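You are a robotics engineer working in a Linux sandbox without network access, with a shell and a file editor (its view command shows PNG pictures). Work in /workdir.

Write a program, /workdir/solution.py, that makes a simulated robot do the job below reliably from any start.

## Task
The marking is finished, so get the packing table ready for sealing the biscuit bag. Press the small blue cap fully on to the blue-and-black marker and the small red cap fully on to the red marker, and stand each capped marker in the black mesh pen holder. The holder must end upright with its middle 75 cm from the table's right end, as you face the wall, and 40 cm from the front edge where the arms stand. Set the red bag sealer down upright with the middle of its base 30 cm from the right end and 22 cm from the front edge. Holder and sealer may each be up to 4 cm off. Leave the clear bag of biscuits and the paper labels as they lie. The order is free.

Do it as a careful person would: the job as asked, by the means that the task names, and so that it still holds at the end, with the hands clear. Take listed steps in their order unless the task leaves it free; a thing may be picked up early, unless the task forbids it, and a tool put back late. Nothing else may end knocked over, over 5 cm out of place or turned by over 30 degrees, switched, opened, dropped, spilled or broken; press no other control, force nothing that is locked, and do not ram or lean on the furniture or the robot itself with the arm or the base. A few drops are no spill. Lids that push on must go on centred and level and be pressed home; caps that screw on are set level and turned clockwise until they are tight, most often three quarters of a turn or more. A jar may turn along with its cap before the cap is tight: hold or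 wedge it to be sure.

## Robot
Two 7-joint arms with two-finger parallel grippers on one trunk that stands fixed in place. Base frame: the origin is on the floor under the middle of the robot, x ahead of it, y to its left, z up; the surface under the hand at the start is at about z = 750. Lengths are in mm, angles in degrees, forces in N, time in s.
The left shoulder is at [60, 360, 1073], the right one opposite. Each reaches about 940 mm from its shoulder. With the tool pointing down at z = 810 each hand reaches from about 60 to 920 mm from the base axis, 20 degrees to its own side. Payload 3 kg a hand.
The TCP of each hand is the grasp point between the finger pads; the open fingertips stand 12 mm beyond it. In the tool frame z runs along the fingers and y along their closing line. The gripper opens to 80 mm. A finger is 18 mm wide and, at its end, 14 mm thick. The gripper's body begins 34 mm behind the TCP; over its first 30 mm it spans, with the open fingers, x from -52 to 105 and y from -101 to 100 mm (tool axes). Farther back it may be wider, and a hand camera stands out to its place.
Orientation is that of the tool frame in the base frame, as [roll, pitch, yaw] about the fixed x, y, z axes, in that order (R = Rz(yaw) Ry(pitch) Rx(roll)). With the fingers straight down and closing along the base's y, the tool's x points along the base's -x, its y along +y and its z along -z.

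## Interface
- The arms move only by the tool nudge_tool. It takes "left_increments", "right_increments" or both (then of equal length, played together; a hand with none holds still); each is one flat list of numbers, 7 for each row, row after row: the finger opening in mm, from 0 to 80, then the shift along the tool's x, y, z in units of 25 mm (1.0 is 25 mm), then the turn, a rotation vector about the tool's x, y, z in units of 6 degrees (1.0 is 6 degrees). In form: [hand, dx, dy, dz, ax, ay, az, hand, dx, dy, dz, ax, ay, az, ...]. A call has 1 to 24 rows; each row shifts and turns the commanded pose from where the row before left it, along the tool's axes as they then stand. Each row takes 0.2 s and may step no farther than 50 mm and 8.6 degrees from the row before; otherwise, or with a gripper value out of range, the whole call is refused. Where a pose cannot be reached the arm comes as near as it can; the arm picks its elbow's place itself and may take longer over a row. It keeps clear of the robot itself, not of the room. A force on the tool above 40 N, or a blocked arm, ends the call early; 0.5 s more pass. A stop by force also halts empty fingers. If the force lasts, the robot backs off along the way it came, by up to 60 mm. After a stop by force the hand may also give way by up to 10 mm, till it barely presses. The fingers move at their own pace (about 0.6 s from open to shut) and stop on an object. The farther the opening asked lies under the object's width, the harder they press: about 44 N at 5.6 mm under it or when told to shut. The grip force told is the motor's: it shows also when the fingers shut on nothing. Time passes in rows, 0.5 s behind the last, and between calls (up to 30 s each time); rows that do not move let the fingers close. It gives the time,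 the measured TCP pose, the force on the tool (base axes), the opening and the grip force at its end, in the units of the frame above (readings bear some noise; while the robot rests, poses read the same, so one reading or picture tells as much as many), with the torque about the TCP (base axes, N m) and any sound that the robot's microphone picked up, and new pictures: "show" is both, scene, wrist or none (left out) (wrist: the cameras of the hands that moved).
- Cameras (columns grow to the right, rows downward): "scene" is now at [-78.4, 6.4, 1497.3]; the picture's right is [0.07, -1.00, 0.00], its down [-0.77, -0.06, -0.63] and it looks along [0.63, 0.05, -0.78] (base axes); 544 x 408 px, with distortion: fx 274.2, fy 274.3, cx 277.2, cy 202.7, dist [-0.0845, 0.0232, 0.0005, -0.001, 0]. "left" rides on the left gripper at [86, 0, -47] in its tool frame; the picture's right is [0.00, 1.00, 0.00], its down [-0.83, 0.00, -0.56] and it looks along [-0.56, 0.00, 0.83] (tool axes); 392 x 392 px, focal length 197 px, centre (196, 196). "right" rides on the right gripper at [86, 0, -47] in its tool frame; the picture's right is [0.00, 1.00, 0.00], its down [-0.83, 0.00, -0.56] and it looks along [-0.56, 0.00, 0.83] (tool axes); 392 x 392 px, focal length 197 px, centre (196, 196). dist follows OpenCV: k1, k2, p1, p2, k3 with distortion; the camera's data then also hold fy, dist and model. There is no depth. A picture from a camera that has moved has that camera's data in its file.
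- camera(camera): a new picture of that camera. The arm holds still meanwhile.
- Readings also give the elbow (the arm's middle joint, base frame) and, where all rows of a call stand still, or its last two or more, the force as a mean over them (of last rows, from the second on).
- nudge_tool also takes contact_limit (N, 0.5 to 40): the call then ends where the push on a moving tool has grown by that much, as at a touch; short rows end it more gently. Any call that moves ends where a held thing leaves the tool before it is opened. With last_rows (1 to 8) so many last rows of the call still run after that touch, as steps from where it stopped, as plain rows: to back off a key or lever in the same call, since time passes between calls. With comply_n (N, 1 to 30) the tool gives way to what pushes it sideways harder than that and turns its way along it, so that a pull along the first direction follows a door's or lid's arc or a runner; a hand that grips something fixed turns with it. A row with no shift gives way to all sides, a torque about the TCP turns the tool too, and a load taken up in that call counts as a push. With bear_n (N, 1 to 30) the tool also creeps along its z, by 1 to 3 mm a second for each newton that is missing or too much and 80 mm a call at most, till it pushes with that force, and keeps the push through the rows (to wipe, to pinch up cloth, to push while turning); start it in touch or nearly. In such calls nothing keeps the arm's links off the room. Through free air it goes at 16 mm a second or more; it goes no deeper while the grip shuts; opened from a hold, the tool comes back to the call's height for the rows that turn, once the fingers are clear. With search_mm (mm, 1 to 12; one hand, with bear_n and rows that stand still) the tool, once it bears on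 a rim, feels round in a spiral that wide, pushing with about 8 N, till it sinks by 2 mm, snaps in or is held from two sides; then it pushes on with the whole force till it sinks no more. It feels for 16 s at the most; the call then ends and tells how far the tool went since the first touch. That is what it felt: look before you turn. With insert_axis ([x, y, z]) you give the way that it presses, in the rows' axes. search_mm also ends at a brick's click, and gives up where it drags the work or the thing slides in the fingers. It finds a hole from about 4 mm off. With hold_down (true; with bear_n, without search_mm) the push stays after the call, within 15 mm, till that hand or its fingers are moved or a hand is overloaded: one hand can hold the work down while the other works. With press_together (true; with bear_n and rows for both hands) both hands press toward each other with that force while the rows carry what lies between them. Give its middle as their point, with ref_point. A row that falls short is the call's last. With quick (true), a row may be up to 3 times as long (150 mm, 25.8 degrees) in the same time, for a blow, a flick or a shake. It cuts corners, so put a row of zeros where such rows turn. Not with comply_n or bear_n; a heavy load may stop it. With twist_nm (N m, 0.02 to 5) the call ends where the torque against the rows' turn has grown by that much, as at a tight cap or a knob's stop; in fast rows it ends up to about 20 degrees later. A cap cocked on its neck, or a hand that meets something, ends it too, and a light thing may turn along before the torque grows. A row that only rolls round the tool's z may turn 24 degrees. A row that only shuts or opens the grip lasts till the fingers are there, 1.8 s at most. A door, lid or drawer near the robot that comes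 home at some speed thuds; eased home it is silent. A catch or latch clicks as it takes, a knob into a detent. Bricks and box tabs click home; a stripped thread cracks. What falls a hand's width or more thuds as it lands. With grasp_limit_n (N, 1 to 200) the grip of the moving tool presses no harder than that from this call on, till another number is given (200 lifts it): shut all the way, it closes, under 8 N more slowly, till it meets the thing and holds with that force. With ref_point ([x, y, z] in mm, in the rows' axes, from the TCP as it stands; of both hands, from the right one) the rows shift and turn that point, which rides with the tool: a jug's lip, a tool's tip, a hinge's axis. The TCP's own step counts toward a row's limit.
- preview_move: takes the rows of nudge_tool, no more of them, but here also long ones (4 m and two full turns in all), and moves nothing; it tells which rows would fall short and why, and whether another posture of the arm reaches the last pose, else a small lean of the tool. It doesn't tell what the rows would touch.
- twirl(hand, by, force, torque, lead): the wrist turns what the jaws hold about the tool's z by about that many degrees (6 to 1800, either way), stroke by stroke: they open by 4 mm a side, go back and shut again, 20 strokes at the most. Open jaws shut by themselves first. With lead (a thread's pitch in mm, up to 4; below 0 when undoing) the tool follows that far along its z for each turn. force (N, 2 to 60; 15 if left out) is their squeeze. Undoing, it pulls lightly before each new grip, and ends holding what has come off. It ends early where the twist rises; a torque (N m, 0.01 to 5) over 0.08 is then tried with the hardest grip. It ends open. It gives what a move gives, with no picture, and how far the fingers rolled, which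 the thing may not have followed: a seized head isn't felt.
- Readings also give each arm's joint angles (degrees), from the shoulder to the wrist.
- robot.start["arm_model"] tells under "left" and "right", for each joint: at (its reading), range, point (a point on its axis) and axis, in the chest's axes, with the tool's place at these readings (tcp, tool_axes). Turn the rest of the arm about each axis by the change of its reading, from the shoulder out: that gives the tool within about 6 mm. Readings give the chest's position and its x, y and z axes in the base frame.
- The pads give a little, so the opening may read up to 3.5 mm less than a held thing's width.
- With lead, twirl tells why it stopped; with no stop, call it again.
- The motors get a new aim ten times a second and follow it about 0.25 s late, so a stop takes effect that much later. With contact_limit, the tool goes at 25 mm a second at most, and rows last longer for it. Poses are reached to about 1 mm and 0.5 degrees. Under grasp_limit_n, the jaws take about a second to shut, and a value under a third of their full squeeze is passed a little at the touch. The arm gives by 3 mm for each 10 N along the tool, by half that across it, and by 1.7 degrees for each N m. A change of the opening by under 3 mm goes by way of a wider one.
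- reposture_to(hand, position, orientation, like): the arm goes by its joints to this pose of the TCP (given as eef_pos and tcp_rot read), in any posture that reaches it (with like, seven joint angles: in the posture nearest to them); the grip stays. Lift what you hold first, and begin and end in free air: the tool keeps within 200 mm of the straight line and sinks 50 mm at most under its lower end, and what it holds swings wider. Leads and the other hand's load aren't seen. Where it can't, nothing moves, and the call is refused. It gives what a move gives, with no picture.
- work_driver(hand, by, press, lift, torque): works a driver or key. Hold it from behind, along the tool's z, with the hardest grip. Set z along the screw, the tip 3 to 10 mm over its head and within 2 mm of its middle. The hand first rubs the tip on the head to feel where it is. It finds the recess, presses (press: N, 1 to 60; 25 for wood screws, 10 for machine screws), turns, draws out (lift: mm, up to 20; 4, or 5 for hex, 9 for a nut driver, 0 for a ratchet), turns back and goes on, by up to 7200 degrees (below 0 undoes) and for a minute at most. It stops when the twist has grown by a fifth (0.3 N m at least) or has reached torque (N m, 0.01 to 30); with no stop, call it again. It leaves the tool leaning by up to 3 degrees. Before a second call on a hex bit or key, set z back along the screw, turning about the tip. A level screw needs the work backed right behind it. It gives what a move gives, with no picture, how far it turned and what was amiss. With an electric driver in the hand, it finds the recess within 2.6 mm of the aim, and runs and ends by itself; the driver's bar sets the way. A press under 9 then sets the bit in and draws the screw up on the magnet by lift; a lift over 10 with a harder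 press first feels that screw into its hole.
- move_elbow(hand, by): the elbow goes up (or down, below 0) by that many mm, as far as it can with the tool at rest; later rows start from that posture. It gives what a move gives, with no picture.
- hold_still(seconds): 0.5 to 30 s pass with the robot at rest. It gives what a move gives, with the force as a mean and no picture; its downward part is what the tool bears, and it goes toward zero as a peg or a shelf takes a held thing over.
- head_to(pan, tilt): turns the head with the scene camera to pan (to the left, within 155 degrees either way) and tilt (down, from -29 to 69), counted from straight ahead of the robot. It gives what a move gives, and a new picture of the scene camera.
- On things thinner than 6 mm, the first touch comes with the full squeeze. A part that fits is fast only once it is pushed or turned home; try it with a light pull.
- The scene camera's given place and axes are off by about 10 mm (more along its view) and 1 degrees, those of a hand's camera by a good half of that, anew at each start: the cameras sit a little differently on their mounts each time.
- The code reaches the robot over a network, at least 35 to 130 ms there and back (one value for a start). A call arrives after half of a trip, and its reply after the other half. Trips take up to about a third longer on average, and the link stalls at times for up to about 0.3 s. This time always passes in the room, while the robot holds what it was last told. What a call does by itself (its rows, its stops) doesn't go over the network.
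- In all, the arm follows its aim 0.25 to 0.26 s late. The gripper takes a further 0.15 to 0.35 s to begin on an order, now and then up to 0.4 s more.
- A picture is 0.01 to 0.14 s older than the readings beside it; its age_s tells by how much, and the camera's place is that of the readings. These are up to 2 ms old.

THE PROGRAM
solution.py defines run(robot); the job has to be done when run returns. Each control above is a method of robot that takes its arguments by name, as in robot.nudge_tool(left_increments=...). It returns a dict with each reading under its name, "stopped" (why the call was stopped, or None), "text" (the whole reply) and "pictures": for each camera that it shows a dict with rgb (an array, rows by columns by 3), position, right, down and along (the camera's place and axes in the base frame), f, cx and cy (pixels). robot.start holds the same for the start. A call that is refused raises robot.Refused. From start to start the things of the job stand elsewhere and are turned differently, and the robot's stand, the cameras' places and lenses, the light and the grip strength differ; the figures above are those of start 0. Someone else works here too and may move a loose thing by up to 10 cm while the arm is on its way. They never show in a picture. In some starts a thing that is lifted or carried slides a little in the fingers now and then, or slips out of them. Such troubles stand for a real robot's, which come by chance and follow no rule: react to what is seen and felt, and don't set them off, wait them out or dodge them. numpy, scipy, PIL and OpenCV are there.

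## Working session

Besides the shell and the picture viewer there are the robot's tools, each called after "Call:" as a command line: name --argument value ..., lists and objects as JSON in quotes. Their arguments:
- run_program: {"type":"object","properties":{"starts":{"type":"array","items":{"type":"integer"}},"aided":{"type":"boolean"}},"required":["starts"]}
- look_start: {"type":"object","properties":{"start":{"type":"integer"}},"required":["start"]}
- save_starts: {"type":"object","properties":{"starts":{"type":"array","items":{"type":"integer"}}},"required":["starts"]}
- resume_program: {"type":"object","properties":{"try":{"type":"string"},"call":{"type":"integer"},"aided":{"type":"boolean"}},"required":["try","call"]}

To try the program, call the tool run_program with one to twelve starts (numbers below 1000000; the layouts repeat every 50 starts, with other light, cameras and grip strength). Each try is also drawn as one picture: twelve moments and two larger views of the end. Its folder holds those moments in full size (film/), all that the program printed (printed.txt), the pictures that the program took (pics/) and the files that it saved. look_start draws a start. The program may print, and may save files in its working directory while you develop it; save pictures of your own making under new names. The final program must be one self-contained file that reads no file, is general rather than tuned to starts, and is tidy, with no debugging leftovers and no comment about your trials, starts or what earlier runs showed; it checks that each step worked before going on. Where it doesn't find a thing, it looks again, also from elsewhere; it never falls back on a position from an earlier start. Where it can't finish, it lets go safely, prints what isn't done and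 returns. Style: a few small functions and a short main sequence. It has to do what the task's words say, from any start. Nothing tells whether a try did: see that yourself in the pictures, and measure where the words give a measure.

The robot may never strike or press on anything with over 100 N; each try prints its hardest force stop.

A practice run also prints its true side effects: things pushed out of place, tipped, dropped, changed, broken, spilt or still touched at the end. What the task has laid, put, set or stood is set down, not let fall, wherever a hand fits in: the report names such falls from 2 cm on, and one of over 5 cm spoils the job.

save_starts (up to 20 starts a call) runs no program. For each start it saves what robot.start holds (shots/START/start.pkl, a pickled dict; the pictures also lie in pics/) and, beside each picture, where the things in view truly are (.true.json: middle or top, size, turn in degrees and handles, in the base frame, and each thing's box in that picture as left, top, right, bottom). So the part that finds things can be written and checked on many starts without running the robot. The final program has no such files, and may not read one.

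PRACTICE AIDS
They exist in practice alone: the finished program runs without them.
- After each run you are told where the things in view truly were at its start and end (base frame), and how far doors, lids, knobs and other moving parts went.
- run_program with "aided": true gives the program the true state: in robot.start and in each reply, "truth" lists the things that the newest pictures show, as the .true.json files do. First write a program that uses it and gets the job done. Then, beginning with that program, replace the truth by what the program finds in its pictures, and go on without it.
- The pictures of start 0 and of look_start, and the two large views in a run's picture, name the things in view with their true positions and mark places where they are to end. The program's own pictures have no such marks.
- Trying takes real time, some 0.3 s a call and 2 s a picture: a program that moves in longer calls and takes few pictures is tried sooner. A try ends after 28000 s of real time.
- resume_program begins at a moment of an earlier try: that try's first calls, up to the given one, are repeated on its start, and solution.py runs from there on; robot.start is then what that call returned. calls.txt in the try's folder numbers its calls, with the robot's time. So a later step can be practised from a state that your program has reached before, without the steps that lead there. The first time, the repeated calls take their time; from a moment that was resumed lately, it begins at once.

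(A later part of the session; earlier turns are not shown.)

```bash
cd /workdir; cat dev/p1_see.py
```

```text
"""Get the packing table ready: cap both markers, stand them in the pen holder, place holder and sealer.

Lengths are in mm and angles in degrees; a pose is a 4 x 4 matrix in the base frame.
"""
from collections import Counter
from contextlib import suppress
from copy import copy
from itertools import product

import cv2
import numpy as np
from scipy.optimize import least_squares
from scipy.spatial import ConvexHull
from scipy.spatial.distance import cdist
from scipy.spatial.transform import Rotation

TABLE_Z, TABLE_DEPTH, WORK_WIDTH = 750.0, 730.0, 1200.0
GOALS = {"holder": (400.0, 750.0), "sealer": (220.0, 300.0)}  # from the front edge, from the right end
X, Y, Z = np.eye(3)
inv, norm = np.linalg.inv, np.linalg.norm


class Setback(Exception):
    """A step did not work; the robot looks again and has another go."""


class NoWay(Setback):
    """An arm has no clear way to any of the poses asked for."""


# ---------------------------------------------------------------- poses

def pose(at=(0, 0, 0), turn=(0, 0, 0)):
    """The pose at a point, turned by a rotation vector."""
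    T = np.eye(4)
    T[:3, :3] = cv2.Rodrigues(np.radians(np.asarray(turn, float)))[0]
    T[:3, 3] = at
    return T


def aimed(at, z, x):
    """The pose at a point with this z axis and its x axis as near as can be to x."""
    z = np.asarray(z, float) / norm(z)
    y = np.cross(z, x)
    y /= norm(y)
    T = pose(at)
    T[:3, :3] = np.column_stack([np.cross(y, z), y, z])
    return T


def place(T, points):
    return np.asarray(points, float) @ T[:3, :3].T + T[:3, 3]


def turn_between(A, B):
    """The rotation vector, in base axes, that takes A's axes to B's."""
    return Rotation.from_matrix(B[:3, :3] @ A[:3, :3].T).as_rotvec(degrees=True)


def apart(A, B):
    return norm(A[:3, 3] - B[:3, 3])


def heading(direction):
    return np.degrees(np.arctan2(direction[1], direction[0]))


def hand_down(at, yaw=0.0, pitch=0.0):
    """Fingers down, camera toward the robot at yaw 0; pitch swings the fingers away from the camera."""
    return pose(at, Z * yaw) @ pose(turn=Y * (180 - pitch))


# ---------------------------------------------------------------- the things and their shapes

def rod(*rings):
    """A round convex solid along z from (z, radius) pairs."""
    angles = np.linspace(0, 2 * np.pi, 16, endpoint=False)
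    return np.array([[r * np.cos(a), r * np.sin(a), z] for z, r in rings for a in angles])


def box(xs, ys, zs):
    return np.array(list(product(xs, ys, zs)), float)


def rounded_square(half, z, corner=10.0):
    ring = pose(turn=Z * 11.25)[:3, :3] @ rod((z, corner)).T
    return ring.T + np.sign(ring.T) * [half - corner, half - corner, 0]


def pad_shape(opening):
    """The dark finger pads, in the tool frame."""
    half = np.array([[9.5, 0.5, -6.1], [9.7, 8.7, -6.4], [7.1, 3.9, 9.7], [8.5, 9.4, 8.3], [6.9, -0.3, 9.8]])
    pad = np.vstack([half, half * [-1, 1, 1]]) + [0.7, opening / 2, 0]
    return [("dark", pad), ("dark", pad * [1, -1, 1])]


def finger_solids(opening, sides=(1, -1)):
    """What the fingers hide, in the tool frame."""
    y = opening / 2
    tip = box((-9.5, 9.5), (y, y + 15), (-9, 10))
    root = np.vstack([box((-10, 10), (y + 7, y + 20), (-7,)), box((-11, 11), (y + 6, y + 28), (-24, -35))])
    return [solid * [1, side, 1] for solid in (tip, root) for side in sides]


# A marker's z points to its tip and a cap's z out of its mouth; holder and sealer stand on z = 0.
TIP, MOUTH, CAP_SEAT = 65.0, 13.5, 56.0
HOLDER_RIM, HOLDER_INSIDE, HOLDER_FLOOR = 92.0, 36.5, 4.0
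SEALER_ARM = pose((-98, 0, 69), Y * 17.2)
SEATED = pose(Z * CAP_SEAT, Y * 180)
CAP = rod((-MOUTH, 4.1), (-12, 4.4), (MOUTH, 4.8))
DIRECTIONS = np.array([d / norm(d) for d in box(*[range(-2, 3)] * 3) if abs(d).max() == 2])


class Thing:
    """A thing on the table: convex solids, each with the tint that sets it off, and where it is."""

    def __init__(self, kind, colour, width, shape):
        self.kind, self.colour, self.width = kind, colour, width
        self.name = f"{colour} {kind}" if kind in ("marker", "cap") else kind
        self.pose = None
        self.capped, self.in_holder = False, None
        self.reshape(shape)

    def reshape(self, shape):
        self.shape, self.planes = shape, []
        for _, solid in shape:
            normals = np.vstack([ConvexHull(solid).equations[:, :3], DIRECTIONS])
            normals = np.unique(normals.round(4), axis=0)
            self.planes.append((normals.T, (solid @ normals.T).max(axis=0)))
        points = np.vstack([np.linspace(solid[:, None], solid, 13).reshape(-1, 3) for _, solid in shape])
        cell = max(6, norm(np.ptp(points, axis=0)) / 16)
        self.filling = points[np.unique((points / cell).round(), axis=0, return_index=True)[1]]

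    def set_capped(self, capped):
        self.capped = capped
        self.reshape(marker_shape(self.colour, capped))

    def distance(self, points):
        local = place(inv(self.pose), points)
        return np.min([(local @ normals - offsets).max(axis=1) for normals, offsets in self.planes], axis=0)


def marker_shape(colour, capped=False):
    front = (colour, place(SEATED, CAP)) if capped else ("dark", rod((42, 3.1), (50, 3.1), (56, 1.7)))
    return [(colour, rod((-TIP, 4.2), (-42, 5.1), (-18, 4.6))),
            ("any", rod((-18, 4.5), (42, 4.5))), front]


def known_things():
    holder = np.vstack([rounded_square(37, 0), rounded_square(41.5, 89), rounded_square(40.5, HOLDER_RIM)])
    base = np.vstack([box((-117, 117), (-34.5, 34.5), (3, 40)), box((-116, 116), (-27, 27), (57,))])
    arm = np.vstack([box((-10, 10), (-11, 11), (-8,)), box((-10, 10), (-18, 18), (220,))])
    things = [Thing("sealer", "red", 36.5, [("red", base), ("red", place(SEALER_ARM, arm))]),
              Thing("holder", "dark", 2.3, [("dark", holder)])]
    things += [Thing("marker", colour, 8.4, marker_shape(colour)) for colour in ("blue", "red")]
    things += [Thing("cap", colour, 9.6, [(colour, CAP)]) for colour in ("blue", "red")]
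    things += [Thing("bag", "yellow", 0, [("yellow", rod((0, 70), (26, 55)))]),
               Thing("wall", "any", 0, [("any", box((TABLE_DEPTH, 2000), (-2000, 3000), (0, 1500)))])]
    return {thing.name: thing for thing in things}


# ---------------------------------------------------------------- seeing

class View:
    """A picture, the pose of its camera, and maps of how strongly each tint shows."""

    def __init__(self, picture, camera):
        self.camera, self.f = camera, picture["f"]
        self.middle = np.array([picture["cx"], picture["cy"]]) - 0.5
        rgb = cv2.GaussianBlur(picture["rgb"].astype(np.float32), (0, 0), 0.6)
        rgb /= np.median(rgb[:len(rgb) * 3 // 5].reshape(-1, 3), axis=0) + 1
        r, g, b = cv2.split(rgb)
        self.tint = {"red": r - 1.5 * g, "blue": b - 1.5 * g, "dark": -(r + g + b) / 3, "any": g,
                     "table": np.log((r + b + 0.1) / (2 * g + 0.1))}
        self.tint["red"] = np.maximum(self.tint["red"], -0.6)
        self.tint["blue"] = np.maximum(self.tint["blue"], -0.6)
        self.patches = {"red": r > 1.45 * np.maximum(g, b) + 0.06, "blue": b > 1.3 * np.maximum(g, r) + 0.05,
                        "dark": cv2.blur(rgb.max(axis=2), (5, 5)) < 0.3,
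                        "yellow": (np.minimum(r, g) > 1.5 * b + 0.05) & (g > 0.7 * r)}
        usual = cv2.medianBlur((g * 100).clip(0, 255).astype(np.uint8), 31) / 100
        self.bare = ((abs(g - usual) < 0.3 * usual) & ~np.any(list(self.patches.values()), axis=0)).astype(np.float32)
        self.thin = cv2.dilate((g < 0.75 * cv2.morphologyEx(g, cv2.MORPH_CLOSE, np.ones((7, 7)))).astype(np.float32), None)
        self.clear = np.ones(g.shape, np.float32)

    def relative_to(self, frame):
        view = copy(self)
        view.camera = inv(frame) @ self.camera
        return view

    def local(self, points):
        return (points - self.camera[:3, 3]) @ self.camera[:3, :3]

    def pixels(self, points):
        local = self.local(points)
        return local[..., :2] / np.maximum(local[..., 2:], 5) * self.f + self.middle

    def on_level(self, pixels, z):
        """Where the rays through these pixels meet the level z."""
        rays = np.insert((pixels - self.middle) / self.f, 2, 1, axis=-1) @ self.camera[:3, :3].T
        return self.camera[:3, 3] + rays * ((z - self.camera[2, 3]) / np.minimum(rays[..., 2:], -0.05))

    def hull(self, solid):
        return cv2.convexHull(self.pixels(solid).clip(-3000, 3000).astype(np.float32))

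    def hide(self, solids):
        for solid in solids:
            if self.local(solid)[:, 2].max() > 20:
                cv2.fillConvexPoly(self.clear, self.hull(solid).round().astype(np.int32), 0)


def sample(image, pixels):
    flat = pixels.astype(np.float32).reshape(-1, pixels.shape[-2], 2)
    return cv2.remap(image, flat, None, cv2.INTER_LINEAR).reshape(pixels.shape[:-1])


def outline(view, shape, T):
    """For each solid: its tint, points of its silhouette (thing's frame) and their outward normals (picture)."""
    solids = [place(T, solid) for _, solid in shape]
    if min(view.local(solid)[:, 2].min() for solid in solids) < 15:
        return
    hulls = [view.hull(solid) for solid in solids]
    for k, (tint, solid) in enumerate(shape):
        flat = view.pixels(solids[k])
        ring = cv2.convexHull(flat.astype(np.float32), returnPoints=False)[:, 0]
        sides = flat[np.roll(ring, -1)] - flat[ring]
        lengths = norm(sides, axis=1) + 1e-9
        ends = np.cumsum(lengths)
        count = int(np.clip(ends[-1] / 2, 12, 70))
        along = (np.arange(count) + 0.5) * ends[-1] / count
        side = np.searchsorted(ends, along)
        share = ((ends[side] - along) / lengths[side])[:, None]
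        points = share * solid[ring[side]] + (1 - share) * solid[np.roll(ring, -1)[side]]
        normals = (sides[:, ::-1] * [1, -1] / lengths[:, None])[side]
        outer = np.array([all(cv2.pointPolygonTest(hull, tuple(p), False) < 0
                              for hull in hulls[:k] + hulls[k + 1:])
                          for p in view.pixels(place(T, points)) + normals * 0.7])
        if outer.any():
            yield tint, points[outer], normals[outer]


def contrast(view, tint, pixels, normals, span):
    """How much more of the tint lies just inside these pixels than just outside."""
    step = sample(view.tint[tint], pixels - normals * span) - sample(view.tint[tint], pixels + normals * span)
    seen = np.minimum(*(sample(view.clear, pixels + normals * s) for s in (-span, span))) > 0.9
    return (abs(step) if tint == "any" else step) * seen, seen


def scan(shape, views, T, shifts, span):
    """The best of the shifted poses by the contrast along the silhouette, and its score."""
    total, count = np.zeros(len(shifts)), np.zeros(len(shifts))
    for view in views:
        for tint, points, normals in outline(view, shape, T):
            step, seen = contrast(view, tint, view.pixels(place(T, points) + shifts[:, None]), normals, span)
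            total += step.clip(-0.3, 0.6).sum(axis=1)
            count += seen.sum(axis=1)
    scores = total / (count + 0.3 * count.max() + 1)
    return scores.max(), pose(shifts[scores.argmax()]) @ T


def edges(views, shape, T, reach):
    """Match points of the silhouette to the nearest strong edges, up to so many pixels away."""
    steps = np.arange(-reach, reach + 0.1, 0.5)
    for view in views:
        for tint, points, normals in outline(view, shape, T):
            pixels = view.pixels(place(T, points))
            step, seen = contrast(view, tint, pixels[:, None] + normals[:, None] * steps[:, None],
                                  normals[:, None], 1.0)
            best = (step * np.exp(-0.5 * (steps / reach) ** 2)).argmax(axis=1)
            strength = step[np.arange(len(best)), best]
            peak = (step - 0.6 * strength[:, None]).clip(0) * (abs(steps - steps[best, None]) < 2.1)
            offset = peak @ steps / (peak.sum(axis=1) + 1e-9)
            keep = seen[:, abs(steps) < 1.1].all(axis=1)
            weight = ((strength - 0.04) / 0.12).clip(0, 1)
            yield view, points[keep], normals[keep], (pixels + normals * offset[:, None])[keep], weight[keep]


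def fit(shape, views, T, slack, reaches=(6, 3, 2, 2), within=1.3):
    """Fit a pose to the views. slack gives how far it may be off along and about its own axes (0: not at all).

    Returns the pose, the share of its visible silhouette that lies on edges, and how many points that is.
    """
    slack = np.asarray(slack, float)
    free, x = np.diag(slack)[slack > 0], np.zeros(np.count_nonzero(slack))

    def moved(x):
        return T @ pose(*(x @ free).reshape(2, 3))

    def misses(x, matches):
        P = moved(x)
        return [((view.pixels(place(P, points)) - found) * normals).sum(axis=1)
                for view, points, normals, found, _ in matches]

    for reach in reaches:
        matches = list(edges(views, shape, moved(x), reach))
        weights = np.concatenate([[]] + [match[4] for match in matches])
        if len(weights) < 8:
            return T, 0.0, 0
        x = least_squares(lambda x: np.r_[np.concatenate(misses(x, matches)) * weights, x], x,
                          bounds=(-2.5, 2.5), loss="cauchy", f_scale=max(0.7, reach / 4), x_scale="jac", max_nfev=12).x
    good = (abs(np.concatenate(misses(x, matches))) < within) & (weights > 0.4)
    return moved(x), good.mean(), good.sum()


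def grid(*axes):
    return box(*[np.arange(-reach, reach + 0.01, step) for reach, step in axes])


def camera_pose(picture):
    return aimed(picture["position"], picture["along"], picture["right"])


def find_mount(pictures, opening, mount):
    """The camera's true pose in the tool frame, from where the finger pads show, and how well they fit."""
    views = [View(picture, np.eye(4)) for picture in pictures]
    shape = pad_shape(opening)
    _, tool = scan(shape, views, inv(mount), grid((13, 1.3), (13, 1.3), (39, 3)), 3)
    shape = [(tint, place(tool, solid)) for tint, solid in shape]
    shift, share, _ = fit(shape, views, np.eye(4), (8, 8, 20, 0.12, 0.12, 0.3))
    return inv(shift @ tool), share


def find_table(views):
    """The pose of the table's front right corner, from the two edges at which its colour ends."""
    along, best = np.arange(-1000.0, 1000.0, 3), (0, None)
    ground = box(along, along, (0,)).reshape(len(along), len(along), 3)
    for yaw in range(-12, 13, 2):
        T = pose((500, -300, TABLE_Z), Z * yaw)
        peaks = []
        for axis in (0, 1):
            total = count = 0
            for view in views:
                pixels = view.pixels(place(T, ground[150:-150, 150:-150]))
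                tint, seen = sample(view.tint["table"], pixels), sample(view.clear, pixels) > 0.9
                tint, seen = np.moveaxis(tint, axis, 0), np.moveaxis(seen, axis, 0)
                both = seen[6:] & seen[:-6]
                total = total + ((tint[6:] - tint[:-6]).clip(-0.15, 0.15) * both).sum(axis=1)
                count = count + both.sum(axis=1)
            scores = np.convolve(total / (count + 100), np.ones(5) / 5, "same")
            peaks.append((scores.max(), along[153 + scores.argmax()]))
        if min(score for score, _ in peaks) > 0.015 and peaks[0][0] + peaks[1][0] > best[0]:
            best = peaks[0][0] + peaks[1][0], T @ pose((peaks[0][1], peaks[1][1], 0))
    return best[1]


def blobs(view, colour, z, areas):
    """Patches of a colour whose area on the level z is in this range: their middles and headings."""
    count, labels, stats, _ = cv2.connectedComponentsWithStats((view.patches[colour] * view.clear).astype(np.uint8))
    for k in 1 + np.flatnonzero(stats[1:, 4] >= 4):
        points = view.on_level(np.argwhere(labels == k)[:, ::-1].astype(float), z)
        middle = points.mean(axis=0)
        if areas[0] < len(points) * (view.local(middle)[2] / view.f) ** 2 < areas[1]:
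            yield middle, heading(np.linalg.svd(points - middle, full_matrices=False)[2][0])


def lying(at, yaw):
    return aimed((*at[:2], TABLE_Z + 4.9), pose(turn=Z * yaw)[:3, 0], Z)


def guesses(thing, view):
    """For each patch that could be the thing: its middle, poses to start from, and how far to look around them."""
    if thing.kind == "sealer":
        for at, _ in blobs(view, "red", TABLE_Z + 70, (4000, 90000)):
            yield at, [pose((*at[:2], TABLE_Z), Z * yaw) for yaw in range(0, 360, 12)], (108, 9)
    elif thing.kind == "holder":
        for at, _ in blobs(view, "dark", TABLE_Z + 35, (1800, 25000)):
            yield at, [pose((*at[:2], TABLE_Z), Z * yaw) for yaw in range(0, 90, 9)], (64, 4)
    elif thing.kind == "marker":
        for at, yaw in blobs(view, thing.colour, TABLE_Z + 5, (130, 1000)):
            turns = [yaw + flip + off for flip in (0, 180) for off in (-8, -4, 0, 4, 8)]
            yield at, [lying(at, turn) @ pose(Z * 41.5) for turn in turns], (8, 2)
    else:
        for at, _ in blobs(view, thing.colour, TABLE_Z + MOUTH, (20, 520)):
            yield at, [aimed(at, -Z, X)], (8, 2)
        for at, yaw in blobs(view, thing.colour, TABLE_Z + 5, (60, 520)):
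            yield at, [lying(at, yaw + off) for off in (-15, 0, 15)], (6, 2)


def is_lying(T):
    return abs(T[2, 2]) < 0.5


def on_table(thing, T):
    """The nearest pose in which the thing rests on the table."""
    if thing.kind in ("sealer", "holder"):
        return aimed((*T[:2, 3], TABLE_Z), Z, T[:3, 0])
    if thing.kind == "cap" and not is_lying(T):
        return aimed((*T[:2, 3], TABLE_Z + MOUTH), -Z, X)
    return lying(T[:3, 3], heading(T[:2, 2]))


def on_work_area(table, point):
    depth, width, _ = place(inv(table), point)
    return -40 < depth < TABLE_DEPTH and -40 < width < WORK_WIDTH


def fit_on_table(thing, views, T):
    if thing.kind in ("sealer", "holder"):
        return fit(thing.shape, views, T, (15, 15, 0, 0, 0, 12), (7, 5, 4, 3), 2.5)
    return fit(thing.shape, views, T, (0, 15, 15, 12, 0, 0) if is_lying(T) else (15, 15, 0, 0, 0, 0))


def find(thing, views, table, others):
    """The pose of a thing on the table, or None. Patches that are part of the other things are passed over."""
    found = [] if thing.pose is None else [fit_on_table(thing, views, on_table(thing, thing.pose))]
    tried = []
    for view in [] if found and found[0][1] > 0.8 and found[0][2] > 20 else views:
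        taken = [view.hull(place(other.pose, solid)) for other in others for _, solid in other.shape
                 if other.colour == thing.colour or other.kind in ("sealer", "holder")]
        for at, poses, around in guesses(thing, view):
            if (on_work_area(table, at)
                    and all(cv2.pointPolygonTest(hull, tuple(view.pixels(at)), True) < -1.5 for hull in taken)
                    and all(norm(at - before) > 0.5 * around[0] for before in tried)):
                tried.append(at)
                shifts = grid(around, around, (0, 1))
                _, T = max((scan(thing.shape, views, T, shifts, 1 + around[1] / 3) for T in poses), key=lambda s: s[0])
                found.append(fit_on_table(thing, views, T))
    T, share, count = max(found, key=lambda f: f[1] * min(f[2], 40), default=(None, 0, 0))
    thing.dbg = (round(share, 2), count, len(found))
    return T if share > 0.5 and count >= (10 if thing.kind == "cap" else 25) else None


def shows_colour(views, colour, points):
    """The share of these points that show the colour, over the views that see them."""
    seen = np.array([sample(view.clear, view.pixels(points)) > 0.9 for view in views])
    coloured = np.array([sample(view.patches[colour].astype(np.float32), view.pixels(points)) for view in views])
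    return (coloured * seen).sum() / (seen.sum() + 1e-9)


def clutter(views, points):
    """The share of these points of the table that no view shows to be bare."""
    return 1 - np.max([sample(view.bare * view.clear, view.pixels(points)) for view in views], axis=0).mean(axis=-1)


def find_biscuits(views, table):
    spots = [at for view in views for at, _ in blobs(view, "yellow", TABLE_Z + 10, (80, 9000))
             if on_work_area(table, at)]
    return pose((*np.median(spots, axis=0)[:2], TABLE_Z)) if spots else None


def cord_crosses(views, bag):
    """Whether a thin dark line, the sealer's cord, runs right through the heap of biscuits."""
    reach = np.r_[-130:-70:3, 70:130:3]
    lines = np.array([place(bag @ pose(turn=Z * turn), box(reach, (aside,), (3,)))
                      for turn in range(0, 180, 2) for aside in range(-60, 61, 3)])
    cord_crosses.dbg = [round(float(sample(view.thin * view.clear, view.pixels(lines)).mean(axis=1).max()), 2) for view in views]
    return any(sample(view.thin * view.clear, view.pixels(lines)).mean(axis=1).max() > 0.6 for view in views)


def find_hold(shape, views, hold, give, swing):
    """How a rod sits between the fingers, from views in the tool frame.

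    It may have slid along the tool's x and z by give, and turned about the closing line by swing.
    """
    shifts = grid((give[0], 2), (0, 1), (give[1], 2))
    starts = [(scan(shape, views, pose(turn=Y * angle) @ hold, shifts, 1.5), angle)
              for angle in range(-swing, swing + 1, 3)]
    (_, best), _ = max(starts, key=lambda s: s[0][0] * (1 - abs(s[1]) / 150 - apart(s[0][1], hold) / 400))
    fits = []
    for T in (hold, best):
        shift, share, count = fit([(tint, place(T, solid)) for tint, solid in shape], views, np.eye(4),
                                  np.array([give[0], 0, give[1], 0, swing, 0]) / 4, (3, 2, 2))
        fits.append((count * (1.1 if T is hold else 1), share, shift @ T))
    _, share, T = max(fits, key=lambda f: f[0])
    find_hold.dbg = round(share, 2), int(_)
    return T if share > 0.4 else hold
```

```bash
cd /workdir; cat dev/p2_arm.py
```

```text
# ---------------------------------------------------------------- the arms

OPEN, FINGERTIP = 80.0, 12.4
HAND_BALLS = np.array([(0, y, z, 33) for y in (-69, -35, 0, 35, 69) for z in (-67, -96)]
                      + [(0, y, -50, 16) for y in (-86, -52, -17, 17, 52, 86)]
                      + [(86, 0, -57, 22), (55, 0, -68, 22), (0, 0, -140, 50), (0, 0, -195, 55)], float)


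def raised(T, by):
    return pose(Z * by) @ T


def glide(A, B, step=40.0, laps=0):
    """The poses of the rows from A to B: a straight line, swinging the tool's axis and rolling about it."""
    axis = np.cross(A[:3, 2], B[:3, 2])
    swing = axis / (norm(axis) + 1e-12) * np.degrees(np.arctan2(norm(axis), A[:3, 2] @ B[:3, 2]))
    roll = heading((inv(pose(turn=swing) @ A) @ B)[:2, 0])
    roll -= 360 * laps * np.sign(roll)
    count = int(np.ceil(max(apart(A, B) / step, (norm(swing) + abs(roll)) / min(8.0, 2 + step / 5)) - 1e-6))
    path = []
    for share in np.linspace(0, 1, count + 1)[1:]:
        path.append(pose(turn=swing * share) @ A @ pose(turn=Z * roll * share))
        path[-1][:3, 3] = A[:3, 3] + (B[:3, 3] - A[:3, 3]) * share
    return path


def legs(poses):
    return [T for A, B in zip(poses, poses[1:]) for T in glide(A, B, 25)]


class Arm:
    """One arm with its gripper and camera. It may hold a thing (load) at a pose in the tool frame (hold)."""

    def __init__(self, cell, side):
        start = cell.robot.start
        self.cell, self.side, self.outward = cell, side, 1 if side == "left" else -1
        self.model = {key: np.array(value, float) for key, value in start["arm_model"][side].items()}
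        self.chest = aimed(start["chest position"], start["chest axes"][2], start["chest axes"][0])
        self.shoulder = place(self.chest, self.model["point"][0])
        self.opening, self.load, self.hold, self.taken_at = OPEN, None, None, None
        self.given = self.mount = inv(self.pose) @ camera_pose(start["pictures"][side])

    def read(self, what):
        return np.array(self.cell.readings[f"{self.side}_{what}"], float)

    @property
    def pose(self):
        return pose(self.read("eef_pos"), Rotation.from_euler("xyz", self.read("tcp_rot"), True).as_rotvec(True))

    @property
    def other(self):
        return self.cell.right if self.side == "left" else self.cell.left

    # -- where it can go

    def chain(self, joints):
        """The tool's pose, and a point and the axis of each joint, at these joint angles."""
        T, points, axes = self.chest, [], []
        for point, axis, angle in zip(self.model["point"], self.model["axis"], joints - self.model["at"]):
            points.append(place(T, point))
            axes.append(T[:3, :3] @ axis)
            turn = pose(turn=axis * angle)
            turn[:3, 3] = point - turn[:3, :3] @ point
            T = T @ turn
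        tool = aimed(self.model["tcp"], self.model["tool_axes"][2], self.model["tool_axes"][0])
        return T @ tool, np.array(points), np.array(axes)

    def solve(self, goal, joints):
        """Joint angles near these that reach the goal well inside their ranges, or None."""
        low, high = self.model["range"].T
        for _ in range(6):
            T, points, axes = self.chain(joints)
            miss = np.r_[(goal[:3, 3] - T[:3, 3]) / 300, np.radians(turn_between(T, goal))]
            if norm(miss) < 0.006:
                return joints if (low + 8 < joints).all() and (joints < high - 8).all() and joints[3] > 42 else None
            jacobian = np.hstack([np.cross(axes, T[:3, 3] - points) / 300, axes]).T
            joints = joints + np.degrees(jacobian.T @ np.linalg.solve(jacobian @ jacobian.T + 0.002 * np.eye(6), miss))
        return None

    def hand_balls(self, opening):
        """Balls (x, y, z, radius) that fill the hand and what it holds, in the tool frame."""
        fingers = [(x, side * (opening / 2 + y), z, r) for side in (1, -1)
                   for x, y, z, r in ((-3, 7, 5, 7.4), (3, 7, 5, 7.4), (0, 10, -10, 11), (0, 14, -25, 13))]
        load = np.insert(place(self.hold, self.load.filling), 3, 0, axis=1) if self.load else np.zeros((0, 4))
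        return np.vstack([HAND_BALLS, fingers, load])

    def link_balls(self, joints):
        _, points, _ = self.chain(joints)
        links = [np.linspace(points[a], points[b], count) for a, b, count in ((1, 3, 4), (3, 5, 7))]
        return np.insert(np.vstack(links), 3, 66, axis=1)

    def balls(self, path, opening):
        hand = self.hand_balls(opening)
        return np.vstack([np.column_stack([place(T, hand[:, :3]), hand[:, 3]]) for T in path])

    def body(self):
        return np.vstack([self.balls([self.pose], self.read("gripper_width")),
                          self.link_balls(self.read("joint angles"))])

    def room(self, balls, ignore=()):
        """How far the balls stay from the things on the table, the wall and the other arm."""
        points, radii = balls[:, :3], balls[:, 3]
        gaps = [thing.distance(points) for thing in self.cell.obstacles() if thing not in ignore]
        if self.other not in ignore:
            other = self.other.body()
            gaps.append((cdist(points, other[:, :3]) - other[:, 3]).min(axis=1))
        return min(((gap - radii).min() for gap in gaps), default=np.inf)

    def trace(self, path, joints):
        """The joint angles along a path, or None if it leaves the arm's reach."""
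        angles = [joints]
        for T in path:
            angles.append(self.solve(T, angles[-1]))
            if angles[-1] is None:
                return None
        return angles

    def follow(self, path, joints, margin, opening, ignore=()):
        """The joint angles at the end of a path that is in reach and clear by the margin, else None."""
        if not path:
            return joints
        balls = self.balls(path, opening)
        if (balls[:, 2] - balls[:, 3]).min() < TABLE_Z - 4 or self.room(balls, ignore) < margin:
            return None
        angles = self.trace(path, joints)
        if angles and self.room(np.vstack([self.link_balls(q) for q in angles[1:]]), ignore) >= margin:
            return angles[-1]
        return None

    def can_do(self, poses, margin, opening, ignore=()):
        """Whether the arm, coming from its usual posture, could pass straight through these poses."""
        path = poses[:1] + legs(poses)
        if self.room(self.balls(path, opening), ignore) < margin:
            return False
        usual = self.model["at"]
        ways = (self.trace(glide(self.chain(usual)[0], poses[0], 80, laps), usual) for laps in (0, 1))
        return any(way and self.follow(path, way[-1], margin, opening, ignore) is not None for way in ways)

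    def routes(self, goal, step):
        """Paths to the goal, low ones first, then ones by way of the arm's own side. A load goes straight if it can."""
        start = self.pose
        top = max(start[2, 3], goal[2, 3])
        heights = ([0, top] if self.load else [top, 0]) + [top + rise for rise in (30, 70, 130, 200, 290)]
        for aside, height, laps in product((False, True), heights, (0, 1)):
            up, over = (raised(T, max(0, height - T[2, 3])) for T in (start, goal))
            middle = up.copy()
            if aside:
                middle[:2, 3] = 470, 260 * self.outward
            yield (glide(start, up, step) + glide(up, middle, step) + glide(middle, over, step, laps)
                   + glide(over, goal, step))

    def plan(self, options, opening, ignore=(), step=40.0):
        """Of options (a pose to go to, then poses to pass straight through), the first that has a clear way.

        Returns its number and the path to its first pose. The straight legs may touch what is to be ignored.
        """
        joints, present = self.read("joint angles"), self.room(self.body())
        for margin in (20, 8, 2):
            for number, poses in enumerate(options):
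                if not self.can_do(poses, margin / 2, opening, ignore):
                    continue
                for path in self.routes(poses[0], step):
                    there = self.follow(path, joints, min(margin, present - 2), opening)
                    if there is not None and self.follow(legs(poses), there, margin / 2, opening, ignore) is not None:
                        return number, path
        raise NoWay(f"no clear way for the {self.side} arm")

    # -- moving

    def play(self, path, **options):
        """Run rows through these poses; returns why the arm was stopped, or None."""
        poses = [self.pose] + path
        steps = [inv(A) @ B for A, B in zip(poses, poses[1:])]
        rows = [[self.opening, *T[:3, 3] / 25, *turn_between(np.eye(4), T) / 6] for T in steps]
        for first in range(0, len(rows), 24):
            increments = {f"{self.side}_increments": np.ravel(rows[first:first + 24]).tolist()}
            stopped = self.cell.call("nudge_tool", **increments, **options)["stopped"]
            for arm in (self, self.other):
                if arm.load and arm.read("gripper_width") < 0.4 * arm.load.width:
                    lost, arm.load = arm.load, None
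                    raise Setback(f"the {lost.name} slipped out of the fingers")
            if stopped:
                return stopped
        return None

    def move(self, goal, step=40.0, **options):
        return self.play(glide(self.pose, goal, step), **options)

    def settle(self, goal, within=0.5):
        """Move, and mend the small miss that a move leaves."""
        for _ in range(4):
            if apart(self.pose, goal) < within and norm(turn_between(self.pose, goal)) < 2 * within:
                return
            if self.move(goal):
                raise Setback(f"the {self.side} arm met something")
        if apart(self.pose, goal) > within + 2:
            raise Setback(f"the {self.side} arm fell short")

    def reach(self, options, ignore=(), step=40.0, **guard):
        """Go to the first pose of the first option that can be done, and return that option's number."""
        number, path = self.plan(options, self.read("gripper_width") if self.load else self.opening, ignore, step)
        if self.play(path, **guard):
            raise Setback(f"the {self.side} arm met something on its way")
        self.settle(options[number][0], 6)
        return number

    def set_fingers(self, opening):
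        self.opening = opening
        self.play([self.pose] * 5)
        return float(self.read("gripper_width"))

    # -- looking

    def snap(self):
        return self.cell.robot.camera(camera=self.side)["pictures"][self.side]

    def calibrate(self, pictures):
        """Find the camera's true place on the hand from pictures taken with open fingers."""
        mount, share = find_mount(pictures, float(self.read("gripper_width")), self.given)
        if share > 0.5:
            self.mount = mount

    def view(self, picture):
        tool = camera_pose(picture) @ inv(self.given)
        view = View(picture, tool @ self.mount)
        view.hide(place(tool, solid) for solid in finger_solids(self.read("gripper_width")))
        other = self.other.pose
        nearer = np.sign(place(inv(other), view.camera[:3, 3])[1])
        view.hide(place(other, solid) for solid in finger_solids(self.other.read("gripper_width"), [nearer]))
        return view

    def look(self):
        return self.view(self.snap())
```

```bash
cd /workdir; head -c 28000 dev/p3_job.py
```

```text
# ---------------------------------------------------------------- the table as the robot knows it

# Places, yaws and pitches from which each hand looks over the table: first, and then if something is missing.
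LOOKOUTS = ({"right": [((470, -430, 1110), 0, -30), ((620, -270, 1130), 0, -12)],
             "left": [((600, 100, 1110), -20, -12), ((470, 290, 1100), 0, -22)]},
            {"right": [((600, -480, 1110), -20, -10), ((700, -150, 1110), 30, -10), ((480, -200, 1110), 60, -15)],
             "left": [((660, 400, 1110), 20, -10), ((720, 160, 1110), -30, -10), ((450, 200, 1100), -60, -15)]})
WORK = ("sealer", "holder", "blue marker", "red marker", "blue cap", "red cap")


class Cell:
    """The robot, its latest readings, and what it knows of the table."""

    def __init__(self, robot):
        self.robot, self.readings, self.snapped = robot, robot.start, False
        self.things, self.table, self.views = known_things(), None, []
        self.left, self.right = Arm(self, "left"), Arm(self, "right")

    def call(self, control, **arguments):
        self.readings = getattr(self.robot, control)(**arguments)
        self.snapped |= any("heard" in line and "snap" in line for line in self.readings["text"].splitlines())
        return self.readings

    def obstacles(self):
        return [thing for thing in self.things.values() if thing.pose is not None]

    def stowed(self):
        return [thing for thing in self.things.values() if thing.in_holder is not None]

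    def goal(self, thing):
        return place(self.table, (*GOALS[thing.name], 0))

    def put(self, thing, T):
        thing.pose = T
        for marker in self.stowed() if thing.kind == "holder" else []:
            marker.pose = None if T is None else T @ marker.in_holder

    def update(self, thing, views):
        """Find a thing in these views; returns whether it was found."""
        others = [other for other in self.obstacles() if other is not thing and other.name in WORK]
        T = find(thing, views, self.table, others)
        if T is not None:
            self.put(thing, T)
        return T is not None


def shows_in_holder(cell, marker, views):
    """Whether a marker's colour shows above the holder; if so, the marker is entered as standing in it."""
    holder = cell.things["holder"].pose
    tops = [top for view in views for top, _ in blobs(view, marker.colour, TABLE_Z + 122, (30, 600))
            if holder is not None and norm(top[:2] - holder[:2, 3]) < 70]
    if tops and marker.in_holder is None:
        top = max(tops, key=lambda top: norm(top[:2] - holder[:2, 3]))
        lean = top - holder[:3, 3]
        marker.in_holder = inv(holder) @ aimed(top - lean / norm(lean) * CAP_SEAT, lean, X)
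        cell.put(cell.things["holder"], holder)
    return bool(tops)


def locate(cell, thing):
    """Look for a thing in the latest views of the table; returns whether it is accounted for."""
    views = cell.views
    if thing.kind == "cap" and cell.things[f"{thing.colour} marker"].capped:
        thing.pose = None
        return True
    if thing.in_holder is not None:
        if shows_in_holder(cell, thing, views):
            return True
        thing.pose = thing.in_holder = None
    if not cell.update(thing, views):
        return thing.kind == "marker" and thing.capped and shows_in_holder(cell, thing, views)
    if thing.kind == "marker":
        thing.set_capped(shows_colour(views, thing.colour, place(thing.pose, np.outer(range(47, 66, 2), Z))) > 0.4)
    return True


def survey(cell):
    """Look over the table until its corner and everything on it are found."""
    cell.views, missing = [], WORK
    for lookouts in LOOKOUTS:
        for arm in (cell.right, cell.left):
            cell.views += look_from(arm, lookouts[arm.side])
        if cell.table is None:
            cell.table = cell.things["wall"].pose = find_table(cell.views)
        if cell.table is not None:
            cell.things["bag"].pose = find_biscuits(cell.views, cell.table)
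            missing = [name for name in WORK if not locate(cell, cell.things[name])]
        if not missing:
            return
    for name in missing:
        cell.put(cell.things[name], None)
    if "sealer" in missing or "holder" in missing:
        raise Setback("not found: " + ", ".join(missing))


def look_from(arm, lookouts):
    pictures = []
    arm.opening = OPEN
    for at, yaw, pitch in lookouts:
        arm.reach([[hand_down(at + shift, yaw, pitch)] for shift in (0 * Z, 60 * Z, -90 * X, 200 * Y * arm.outward)])
        pictures.append(arm.snap())
    if arm.mount is arm.given:
        arm.calibrate(pictures)
    return [arm.view(picture) for picture in pictures]


def stand_by(arm):
    """Take the arm out of the other one's way; with a thing in the hand it stays low."""
    arm.reach([[hand_down((x, y * arm.outward, z), yaw * arm.outward)] for z, y, x, yaw
               in product((815, 900, 1100) if arm.load else (1100,), (400, 470), (520, 450), (-45, 0))])


def free_spots(cell):
    """Points of the table between the arms, first those on bare table, far from things and from the front edge."""
    spots = place(cell.table, box(range(120, 301, 30), range(330, 841, 30), (0,)))
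    gaps = np.min([thing.distance(spots) for thing in cell.obstacles()], axis=0)
    costs = (abs(spots[:, 1] + 40) / 5 - np.minimum(gaps, 120) - np.minimum(place(inv(cell.table), spots)[:, 0], 200) / 2
             + 400 * clutter(cell.views, spots[:, None] + grid((72, 4), (72, 4), (0, 1))))
    return spots[np.argsort(costs)[:30]]


# ---------------------------------------------------------------- picking up and setting down

HOVER, LIFT, CORD_LIFT = 70.0, 22.0, 110.0
JAWS = {"marker": 21.0, "cap": 28.0, "holder": 34.0, "sealer": 72.0}


def tilted(T, pitches):
    return [T @ pose(turn=Y * pitch) for pitch in pitches]


def across(T, along, yaw, pitch):
    """The hand's pose for gripping a lying rod at this point along it, with the fingertips just off the table."""
    height = FINGERTIP * np.cos(np.radians(pitch)) + 8 * abs(np.sin(np.radians(pitch))) + 0.3
    return hand_down((*place(T, Z * along)[:2], TABLE_Z + height), heading(T[:2, 2]) + yaw, pitch)


def grasps(thing, only_to_move=False):
    """Poses of the hand for taking a thing from the table, such that it can be worked with or only be moved."""
    T = thing.pose
    if thing.kind == "holder":
        walls = [T @ hand_down(place(pose(turn=Z * wall), (0, 38, HOLDER_RIM - 20)), wall + flip)
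                 for wall, flip in product((0, 90, 180, 270), (0, 180))]
        return [G for wall in walls for G in tilted(wall, (0, 15, -15, 30, -30, 45))]
    if thing.kind == "sealer":
        top = T @ SEALER_ARM @ pose(Z * 195)
        sides = [aimed(top[:3, 3], -Z, T[:3, 0] * sign) for sign in (1, -1)]
        faces = [aimed(top[:3, 3], -top[:3, 2], T[:3, 1] * sign) for sign in (1, -1)]
        return [G for grip in sides + faces for G in tilted(grip, (0, 15, -15, 30, -30, 45, -45))]
    if not is_lying(T):
        return [hand_down((*T[:2, 3], TABLE_Z + 18.5), yaw, pitch)
                for yaw, pitch in product(range(0, 360, 20), (0, 12, -15, -30))]
    if only_to_move:
        return [across(T, along, yaw, pitch) for along, yaw, pitch
                in product((0, -30, 30) if thing.kind == "marker" else (0,), (0, 180), (0, 12, -20, -40))]
    if thing.kind == "cap":
        return [across(T, -5, 180, pitch) for pitch in (-42, -32)]
    if thing.capped:
        return [across(T, CAP_SEAT + 3, 0, pitch) for pitch in (-42, -32)]
    return [across(T, along, 0, pitch) for along, pitch in product((0, -18), (0, 12, -12, -24))]


def awkwardness(arm, G):
    outward = (G[:3, 3] - arm.shoulder)[:2]
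    return (norm(turn_between(hand_down(G[:3, 3], heading(outward)), G)) / 6
            + np.degrees(np.arccos(min(1, -G[2, 2]))) + norm(outward) / 20)


def sight(arm, thing):
    """Find a thing again from where the hand is now, and return the view."""
    view = arm.look()
    if not arm.cell.update(thing, [view]):
        arm.cell.put(thing, None)
        raise Setback(f"the {thing.name} is not where it was")
    return view


def approach(arm, thing, only_to_move, onward):
    """Bring the hand over a thing and look at it from there; returns the pose at which to grasp it, and the view."""
    for _ in range(4):
        options = sorted(grasps(thing, only_to_move), key=lambda G: awkwardness(arm, G) + apart(G, thing.pose) / 4)
        planned = options[arm.reach([[raised(G, HOVER), G, *onward(G)] for G in options], [thing])]
        view = sight(arm, thing)
        miss, grasp = min(((apart(G, planned) + norm(turn_between(G, planned)), G)
                           for G in grasps(thing, only_to_move)), key=lambda pair: pair[0])
        if miss < 14:
            return grasp, view
    raise Setback(f"the {thing.name} does not stay put")


def ease_aside(arm, grasp, view):
    """Slide a lying rod away from something flat beside it, such as the sealer's cord, that is in a finger's way."""
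    def in_the_way(side):
        strip = place(grasp, box(range(-30, 31, 3), range(8 * side, 60 * side, 2 * side), (0,)))
        strip[:, 2] = TABLE_Z
        return clutter([view], strip)

    arm.set_fingers(JAWS["marker"])
    arm.move(raised(grasp, 5), 2)
    arm.set_fingers(0)
    arm.move(arm.pose @ pose(Y * 28 * min((1, -1), key=in_the_way)), 3, contact_limit=5)


def pick(arm, thing, only_to_move=False, onward=lambda G: []):
    """Grasp a thing on the table and lift it a little. onward gives poses that the hand must then be able to reach."""
    if thing.pose is None:
        raise Setback(f"the {thing.name} was not found")
    arm.opening = JAWS[thing.kind]
    grasp, view = approach(arm, thing, only_to_move, onward)
    arm.settle(raised(grasp, 28), 0.8)
    near = raised(grasp, 6)
    if not arm.play(glide(arm.pose, near, 3) + glide(near, grasp, 1), contact_limit=3) and apart(arm.pose, grasp) > 1:
        arm.move(grasp, 0.7, contact_limit=3)
    short = arm.pose[2, 3] - grasp[2, 3]
    width = arm.set_fingers(0) if short < 2.2 else 0
    if not 0.5 * thing.width < width < 1.1 * thing.width + 1.6:
        if is_lying(thing.pose) and (2.2 <= short < 7 or width > thing.width):
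            ease_aside(arm, grasp, view)
        let_go(arm)
        arm.cell.put(thing, None)
        raise Setback(f"the {thing.name} was missed")
    arm.load, arm.taken_at, arm.hold = thing, arm.pose, inv(arm.pose) @ thing.pose
    if thing.kind in ("cap", "marker"):
        arm.hold = centred(arm.hold)
    arm.cell.put(thing, None)
    arm.move(raised(arm.pose, LIFT), 8)
    if thing.kind == "sealer" and arm.read("force")[2] > -5:
        raise Setback("the sealer did not come off the table")


def centred(hold):
    """Closing fingers bring a rod to lie midway between them; its y axis is taken along their closing line."""
    axis = hold[:3, 2] * [1, 0, 1]
    return aimed(hold[:3, 3] * [1, 0, 1], axis, np.cross(axis, Y))


def let_go(arm):
    """Open the fingers and draw the hand up."""
    thing, arm.load = arm.load, None
    if thing:
        arm.cell.put(thing, arm.pose @ arm.hold)
    arm.set_fingers(min(OPEN, arm.read("gripper_width") + (30 if arm.read("gripper_width") > 15 else 16)))
    arm.move(raised(arm.pose, HOVER), 20)


def touch_down(arm, goal, force):
    """Lower the load until it rests, which is expected at the goal; returns how much higher it did."""
    if arm.pose[2, 3] < goal[2, 3] + 30 or not arm.move(raised(goal, 12), 4, contact_limit=force):
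        arm.move(raised(goal, -16), 1.5, contact_limit=force)
    return arm.pose[2, 3] - goal[2, 3]


def set_down(arm, spots, turns, lift=LIFT):
    """Set the load down as it was picked up, on the first of these points of the table and turns that can be done."""
    thing = arm.load
    T = arm.taken_at @ arm.hold
    lowest = place(T, np.vstack([solid for _, solid in thing.shape]))[:, 2].min()
    goals = [pose(spot, Z * turn) @ pose((*-T[:2, 3], -lowest if thing.kind in ("cap", "marker") else -TABLE_Z))
             @ arm.taken_at for spot, turn in product(spots, turns)]
    guard = {"contact_limit": 5} if thing.kind == "sealer" else {}
    goal = goals[arm.reach([[raised(G, lift), G] for G in goals], step=25, **guard)]
    touch_down(arm, goal, 6 if thing.kind == "sealer" else 2.5)
    let_go(arm)


def lay_down(arm):
    """Empty the hand: a small thing is laid on a free spot if there is a way, and anything else set down where it is."""
    if arm.load and arm.load.kind in ("cap", "marker"):
        with suppress(NoWay):
            set_down(arm, free_spots(arm.cell)[:12], (0, 45, -45, 90, -90, 180))
    if arm.load:
        touch_down(arm, raised(arm.pose, arm.taken_at[2, 3] - arm.pose[2, 3]), 6 if arm.load.kind == "sealer" else 2.5)
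        let_go(arm)


def carry(cell, thing, spots):
    """Carry the holder or the sealer to the first of these points of the table that can be done."""
    arm, bag = cell.left if thing.kind == "holder" else cell.right, cell.things["bag"].pose
    swing = thing.pose[:3, 0] * (10 if thing.kind == "sealer" else 0)  # the sealer swings back as it hangs
    lay_down(arm)
    stand_by(arm.other)
    pick(arm, thing, onward=lambda G: [raised(G, 45), raised(pose(spots[0] - thing.pose[:3, 3]) @ G, 45)])
    lift = LIFT
    if thing.kind == "sealer" and bag is not None and cord_crosses(cell.views, bag):
        lift = CORD_LIFT
        arm.move(raised(arm.taken_at, lift), 10)
    set_down(arm, spots + swing, (0, 20, -20, 45, -45, 90, -90), lift)
    sight(arm, thing)


def make_handy(arm, thing):
    """Move a rod that the arm cannot take as it lies to a better place, or else move its big neighbour away."""
    cell = arm.cell
    for helper in (arm, arm.other):
        lay_down(helper)
        stand_by(helper.other)
        try:
            before = thing.pose
            pick(helper, thing, only_to_move=True)
        except NoWay:
            continue
        spots = free_spots(cell)[:12]
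        turn = heading(spots[0] - arm.shoulder) + 180 * thing.capped - heading(before[:2, 2])
        return set_down(helper, spots, turn + np.array([0, 25, -25, 50, -50]))
    big = min((cell.things["holder"], cell.things["sealer"]), key=lambda big: big.distance(thing.pose[None, :3, 3]))
    away = heading(big.pose[:3, 3] - thing.pose[:3, 3])
    spots = [big.pose[:3, 3] + pose(turn=Z * (away + turn))[:3, 0] * 110 for turn in (0, 40, -40, 80, -80)]
    return carry(cell, big, sorted(spots, key=lambda spot: max(0, norm(spot[:2]) - 820)))


def fetch(arm, thing):
    """Have a marker or a cap in this hand, gripped so that it can be worked with."""
    for _ in range(3):
        if arm.load is thing:
            return
        lay_down(arm)
        stand_by(arm.other)
        try:
            pick(arm, thing)
        except NoWay:
            make_handy(arm, thing)
    if arm.load is not thing:
        raise Setback(f"the {thing.name} cannot be reached")


# ---------------------------------------------------------------- capping and standing a marker

STAND_OFF = 44.0
# Sideways shifts with which the cap is offered, in the marker's frame; both are measured anew at each (0, 0).
OFFERS = ((0, 0), (0, 2), (0, -2), (0, 0), (1.8, 1), (-1.8, -1), (1.8, -1), (-1.8, 1), (0, 0), (0, 3.8), (0, -3.8))


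def cap_hand(cell, marker_pose, roll, gap, aside=(0, 0)):
    """The left hand's pose that puts the cap this far before its seat on the marker."""
    return marker_pose @ pose((*aside, gap), Z * roll) @ SEATED @ inv(cell.left.hold)


def meet(cell):
    """Bring marker and cap face to face, low over free table, the hands crossed; returns the roll between them."""
    left, right = cell.left, cell.right
    for margin, height, spot, roll in product((25, 8), (85, 150), free_spots(cell), (-90, 90)):
        T = aimed(spot + Z * height, Y + Z, Z)
        mine = T @ inv(right.hold)
        way = [cap_hand(cell, T, roll, *at) for at in ((STAND_OFF + 30,), side_view(roll), (STAND_OFF,), (-10,))]
        if (right.can_do([mine, mine @ pose(Z * -50)], margin, 25, [left])
                and left.can_do(way, margin, 10, [right])):
            left.reach([way])
            right.reach([[mine]])
            return roll
    raise NoWay("no room to bring the hands together")


def side_view(roll):
    return 32, (-36, -30 * np.sign(roll))


def measure_holds(cell, roll, afresh):
    """Each hand's camera shows how the other one's rod sits between the fingers.

    The cap shows less well, so how it was picked up still counts, unless it is to be measured afresh.
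    """
    left, right = cell.left, cell.right
    marker_views = []
    for at in (side_view(roll), (STAND_OFF,)):
        left.move(cap_hand(cell, right.pose @ right.hold, roll, *at))
        own = left.look()
        marker_views.append(own.relative_to(right.pose))
    cap_views = [view.relative_to(left.pose) for view in (own, right.look())]
    before = right.hold, left.hold
    right.hold = find_hold(right.load.shape, marker_views, right.hold, (16, 6), 21)
    DBG('hold', right, before[0])
    seen = find_hold(left.load.shape, cap_views, left.hold, (8, 10), 12 if afresh else 0)
    if not afresh:
        seen[0, 3] = (seen[0, 3] + left.hold[0, 3]) / 2
    left.hold = seen
    DBG('hold', left, before[1])


def gap_left(cell):
    """How far the cap still is from its seat."""
    return (inv(cell.right.pose @ cell.right.hold) @ cell.left.pose @ cell.left.hold)[2, 3] - CAP_SEAT


def press_cap_on(cell, roll):
    """Feel the tip into the cap and press until it snaps home; returns whether it did."""
    left, right = cell.left, cell.right
    cell.snapped = False
    for number, aside in enumerate(OFFERS):
        if aside == (0, 0):
            measure_holds(cell, roll, number > 0 or is_lying(left.taken_at @ left.hold))
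        marker = right.pose @ right.hold
        left.settle(cap_hand(cell, marker, roll, 30, aside))
        if not left.move(cap_hand(cell, marker, roll, 16, aside), 2, contact_limit=3) or gap_left(cell) < 19:
            for force in (13, 10):
                left.move(cap_hand(cell, marker, roll, -14, aside), 2, contact_limit=force)
                DBG('press', left, aside, gap_left(cell), cell.snapped)
                if cell.snapped and abs(left.read("force") @ marker[:3, 2]) > 8:
                    break
        if cell.snapped:
            left.move(pose(marker[:3, 2] * abs(left.read("force") @ marker[:3, 2]) / 3) @ left.pose)
            return True
        DBG('miss', left, aside, gap_left(cell))
        left.move(cap_hand(cell, marker, roll, 34, aside), 8)
    return False


def cap_marker(cell, marker, cap):
    """Put a marker's cap on, and leave the marker hanging by its cap from the left hand."""
    left, right = cell.left, cell.right
    for arm, thing in ((right, marker), (left, cap)) * 2:
        fetch(arm, thing)
    if left.load is not cap:
        raise Setback("the hands keep getting in each other's way")
    stand_by(right)
    if not press_cap_on(cell, meet(cell)):
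        left.hold = left.hold @ pose(turn=Y * 180 * is_lying(left.taken_at @ left.hold))
        raise Setback(f"the {cap.name} did not go on")
    marker.set_capped(True)
    right.load = None
    left.load, left.hold = marker, centred(left.hold @ inv(SEATED))
    left.taken_at = hand_down(left.pose[:3, 3], -90, -55)
    right.set_fingers(26)
    right.move(right.pose @ pose(Z * -50))


def ways_in(cell):
    """For each free corner of the holder: poses of the marker above the rim, and leaning in that corner."""
    left, holder = cell.left, cell.things["holder"].pose
    toward = left.shoulder - holder[:3, 3]
    feet = [holder @ pose(turn=Z * corner) @ pose((21, 0, HOLDER_FLOOR + 0.8), Y * 11) for corner in range(45, 360, 90)]
    feet = [T for T in feet if all(apart(T @ pose(Z * TIP), other.pose) > 30 for other in cell.stowed())]
    for slant, foot in product((0, 16), sorted(feet, key=lambda T: -T[:2, 2] @ toward[:2])):
        above = pose(turn=np.cross(Z, toward) / norm(toward[:2]) * slant) @ foot
        above[:3, 3] = foot[:3, 3] + Z * 108
        ways = [[T @ pose(Z * TIP, Z * roll) for T in (above, foot)] for roll in range(0, 360, 30)]
        yield from sorted(ways, key=lambda way: awkwardness(left, way[1] @ inv(left.hold)))


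def stand_marker(cell, marker):
    """Lower the marker that hangs from the left hand into the holder and let it go."""
    left, holder = cell.left, cell.things["holder"]
    for _ in range(4):
        ways = list(ways_in(cell))
        way = ways[left.reach([[T @ inv(left.hold) for T in way] for way in ways], [holder])]
        before, hold = holder.pose, left.hold
        view = sight(left, holder)
        seen = find_hold(marker.shape, [view.relative_to(left.pose)], left.hold, (0, 10), 24)
        if norm(turn_between(left.hold, seen)) > 8:
            left.hold = seen
            DBG('hold', left, hold)
        if apart(before, holder.pose) > 10:
            continue
        above, goal = (pose(holder.pose[:3, 3] - before[:3, 3]) @ T @ inv(left.hold) for T in way)
        left.settle(above, 2)
        if touch_down(left, goal, 2) < 14:
            marker.in_holder = inv(holder.pose) @ left.pose @ left.hold
            let_go(left)
            if not shows_in_holder(cell, marker, [left.look()]):
                raise Setback(f"the {marker.name} is not seen in the holder")
            return
        left.move(above)
    raise Setback(f"the {marker.name} did not go into the holder")


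# ---------------------------------------------------------------- the job

def do(cell, thing):
    if thing.kind != "marker":
        return carry(cell, thing, [cell.goal(thing)])
    if thing.capped:
        fetch(cell.left, thing)
    else:
        cap_marker(cell, thing, cell.things[f"{thing.colour} cap"])
    stand_by(cell.right)
    return stand_marker(cell, thing)


def undone(cell):
    """The things that are not yet as they should be, in the order of the work."""
    def in_place(thing):
        if thing.kind == "marker":
            return thing.in_holder is not None
        return thing.pose is not None and norm(thing.pose[:3, 3] - cell.goal(thing)) < 24

    things = [cell.things[name] for name in ("holder", "blue marker", "red marker", "sealer")]
    return [thing for thing in things if not in_place(thing)]


def run(robot):
    cell = Cell(robot)
    DBG('cell', cell)
    tries = Counter()
    for _ in range(30):
        try:
            for arm in (cell.left, cell.right):
                if arm.load:
                    lay_down(arm)
                    stand_by(arm)
            survey(cell)
            work = [thing for thing in undone(cell) if tries[thing] < 6]
            if not work:
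                break
            for thing in work:
                tries[thing] += 1
                do(cell, thing)
        except (Setback, robot.Refused) as setback:
            DBG('setback', cell.left, setback)
    left_over = ", ".join(thing.name for thing in undone(cell))
    print(f"Not done: {left_over}." if left_over else "The table is ready.")
```

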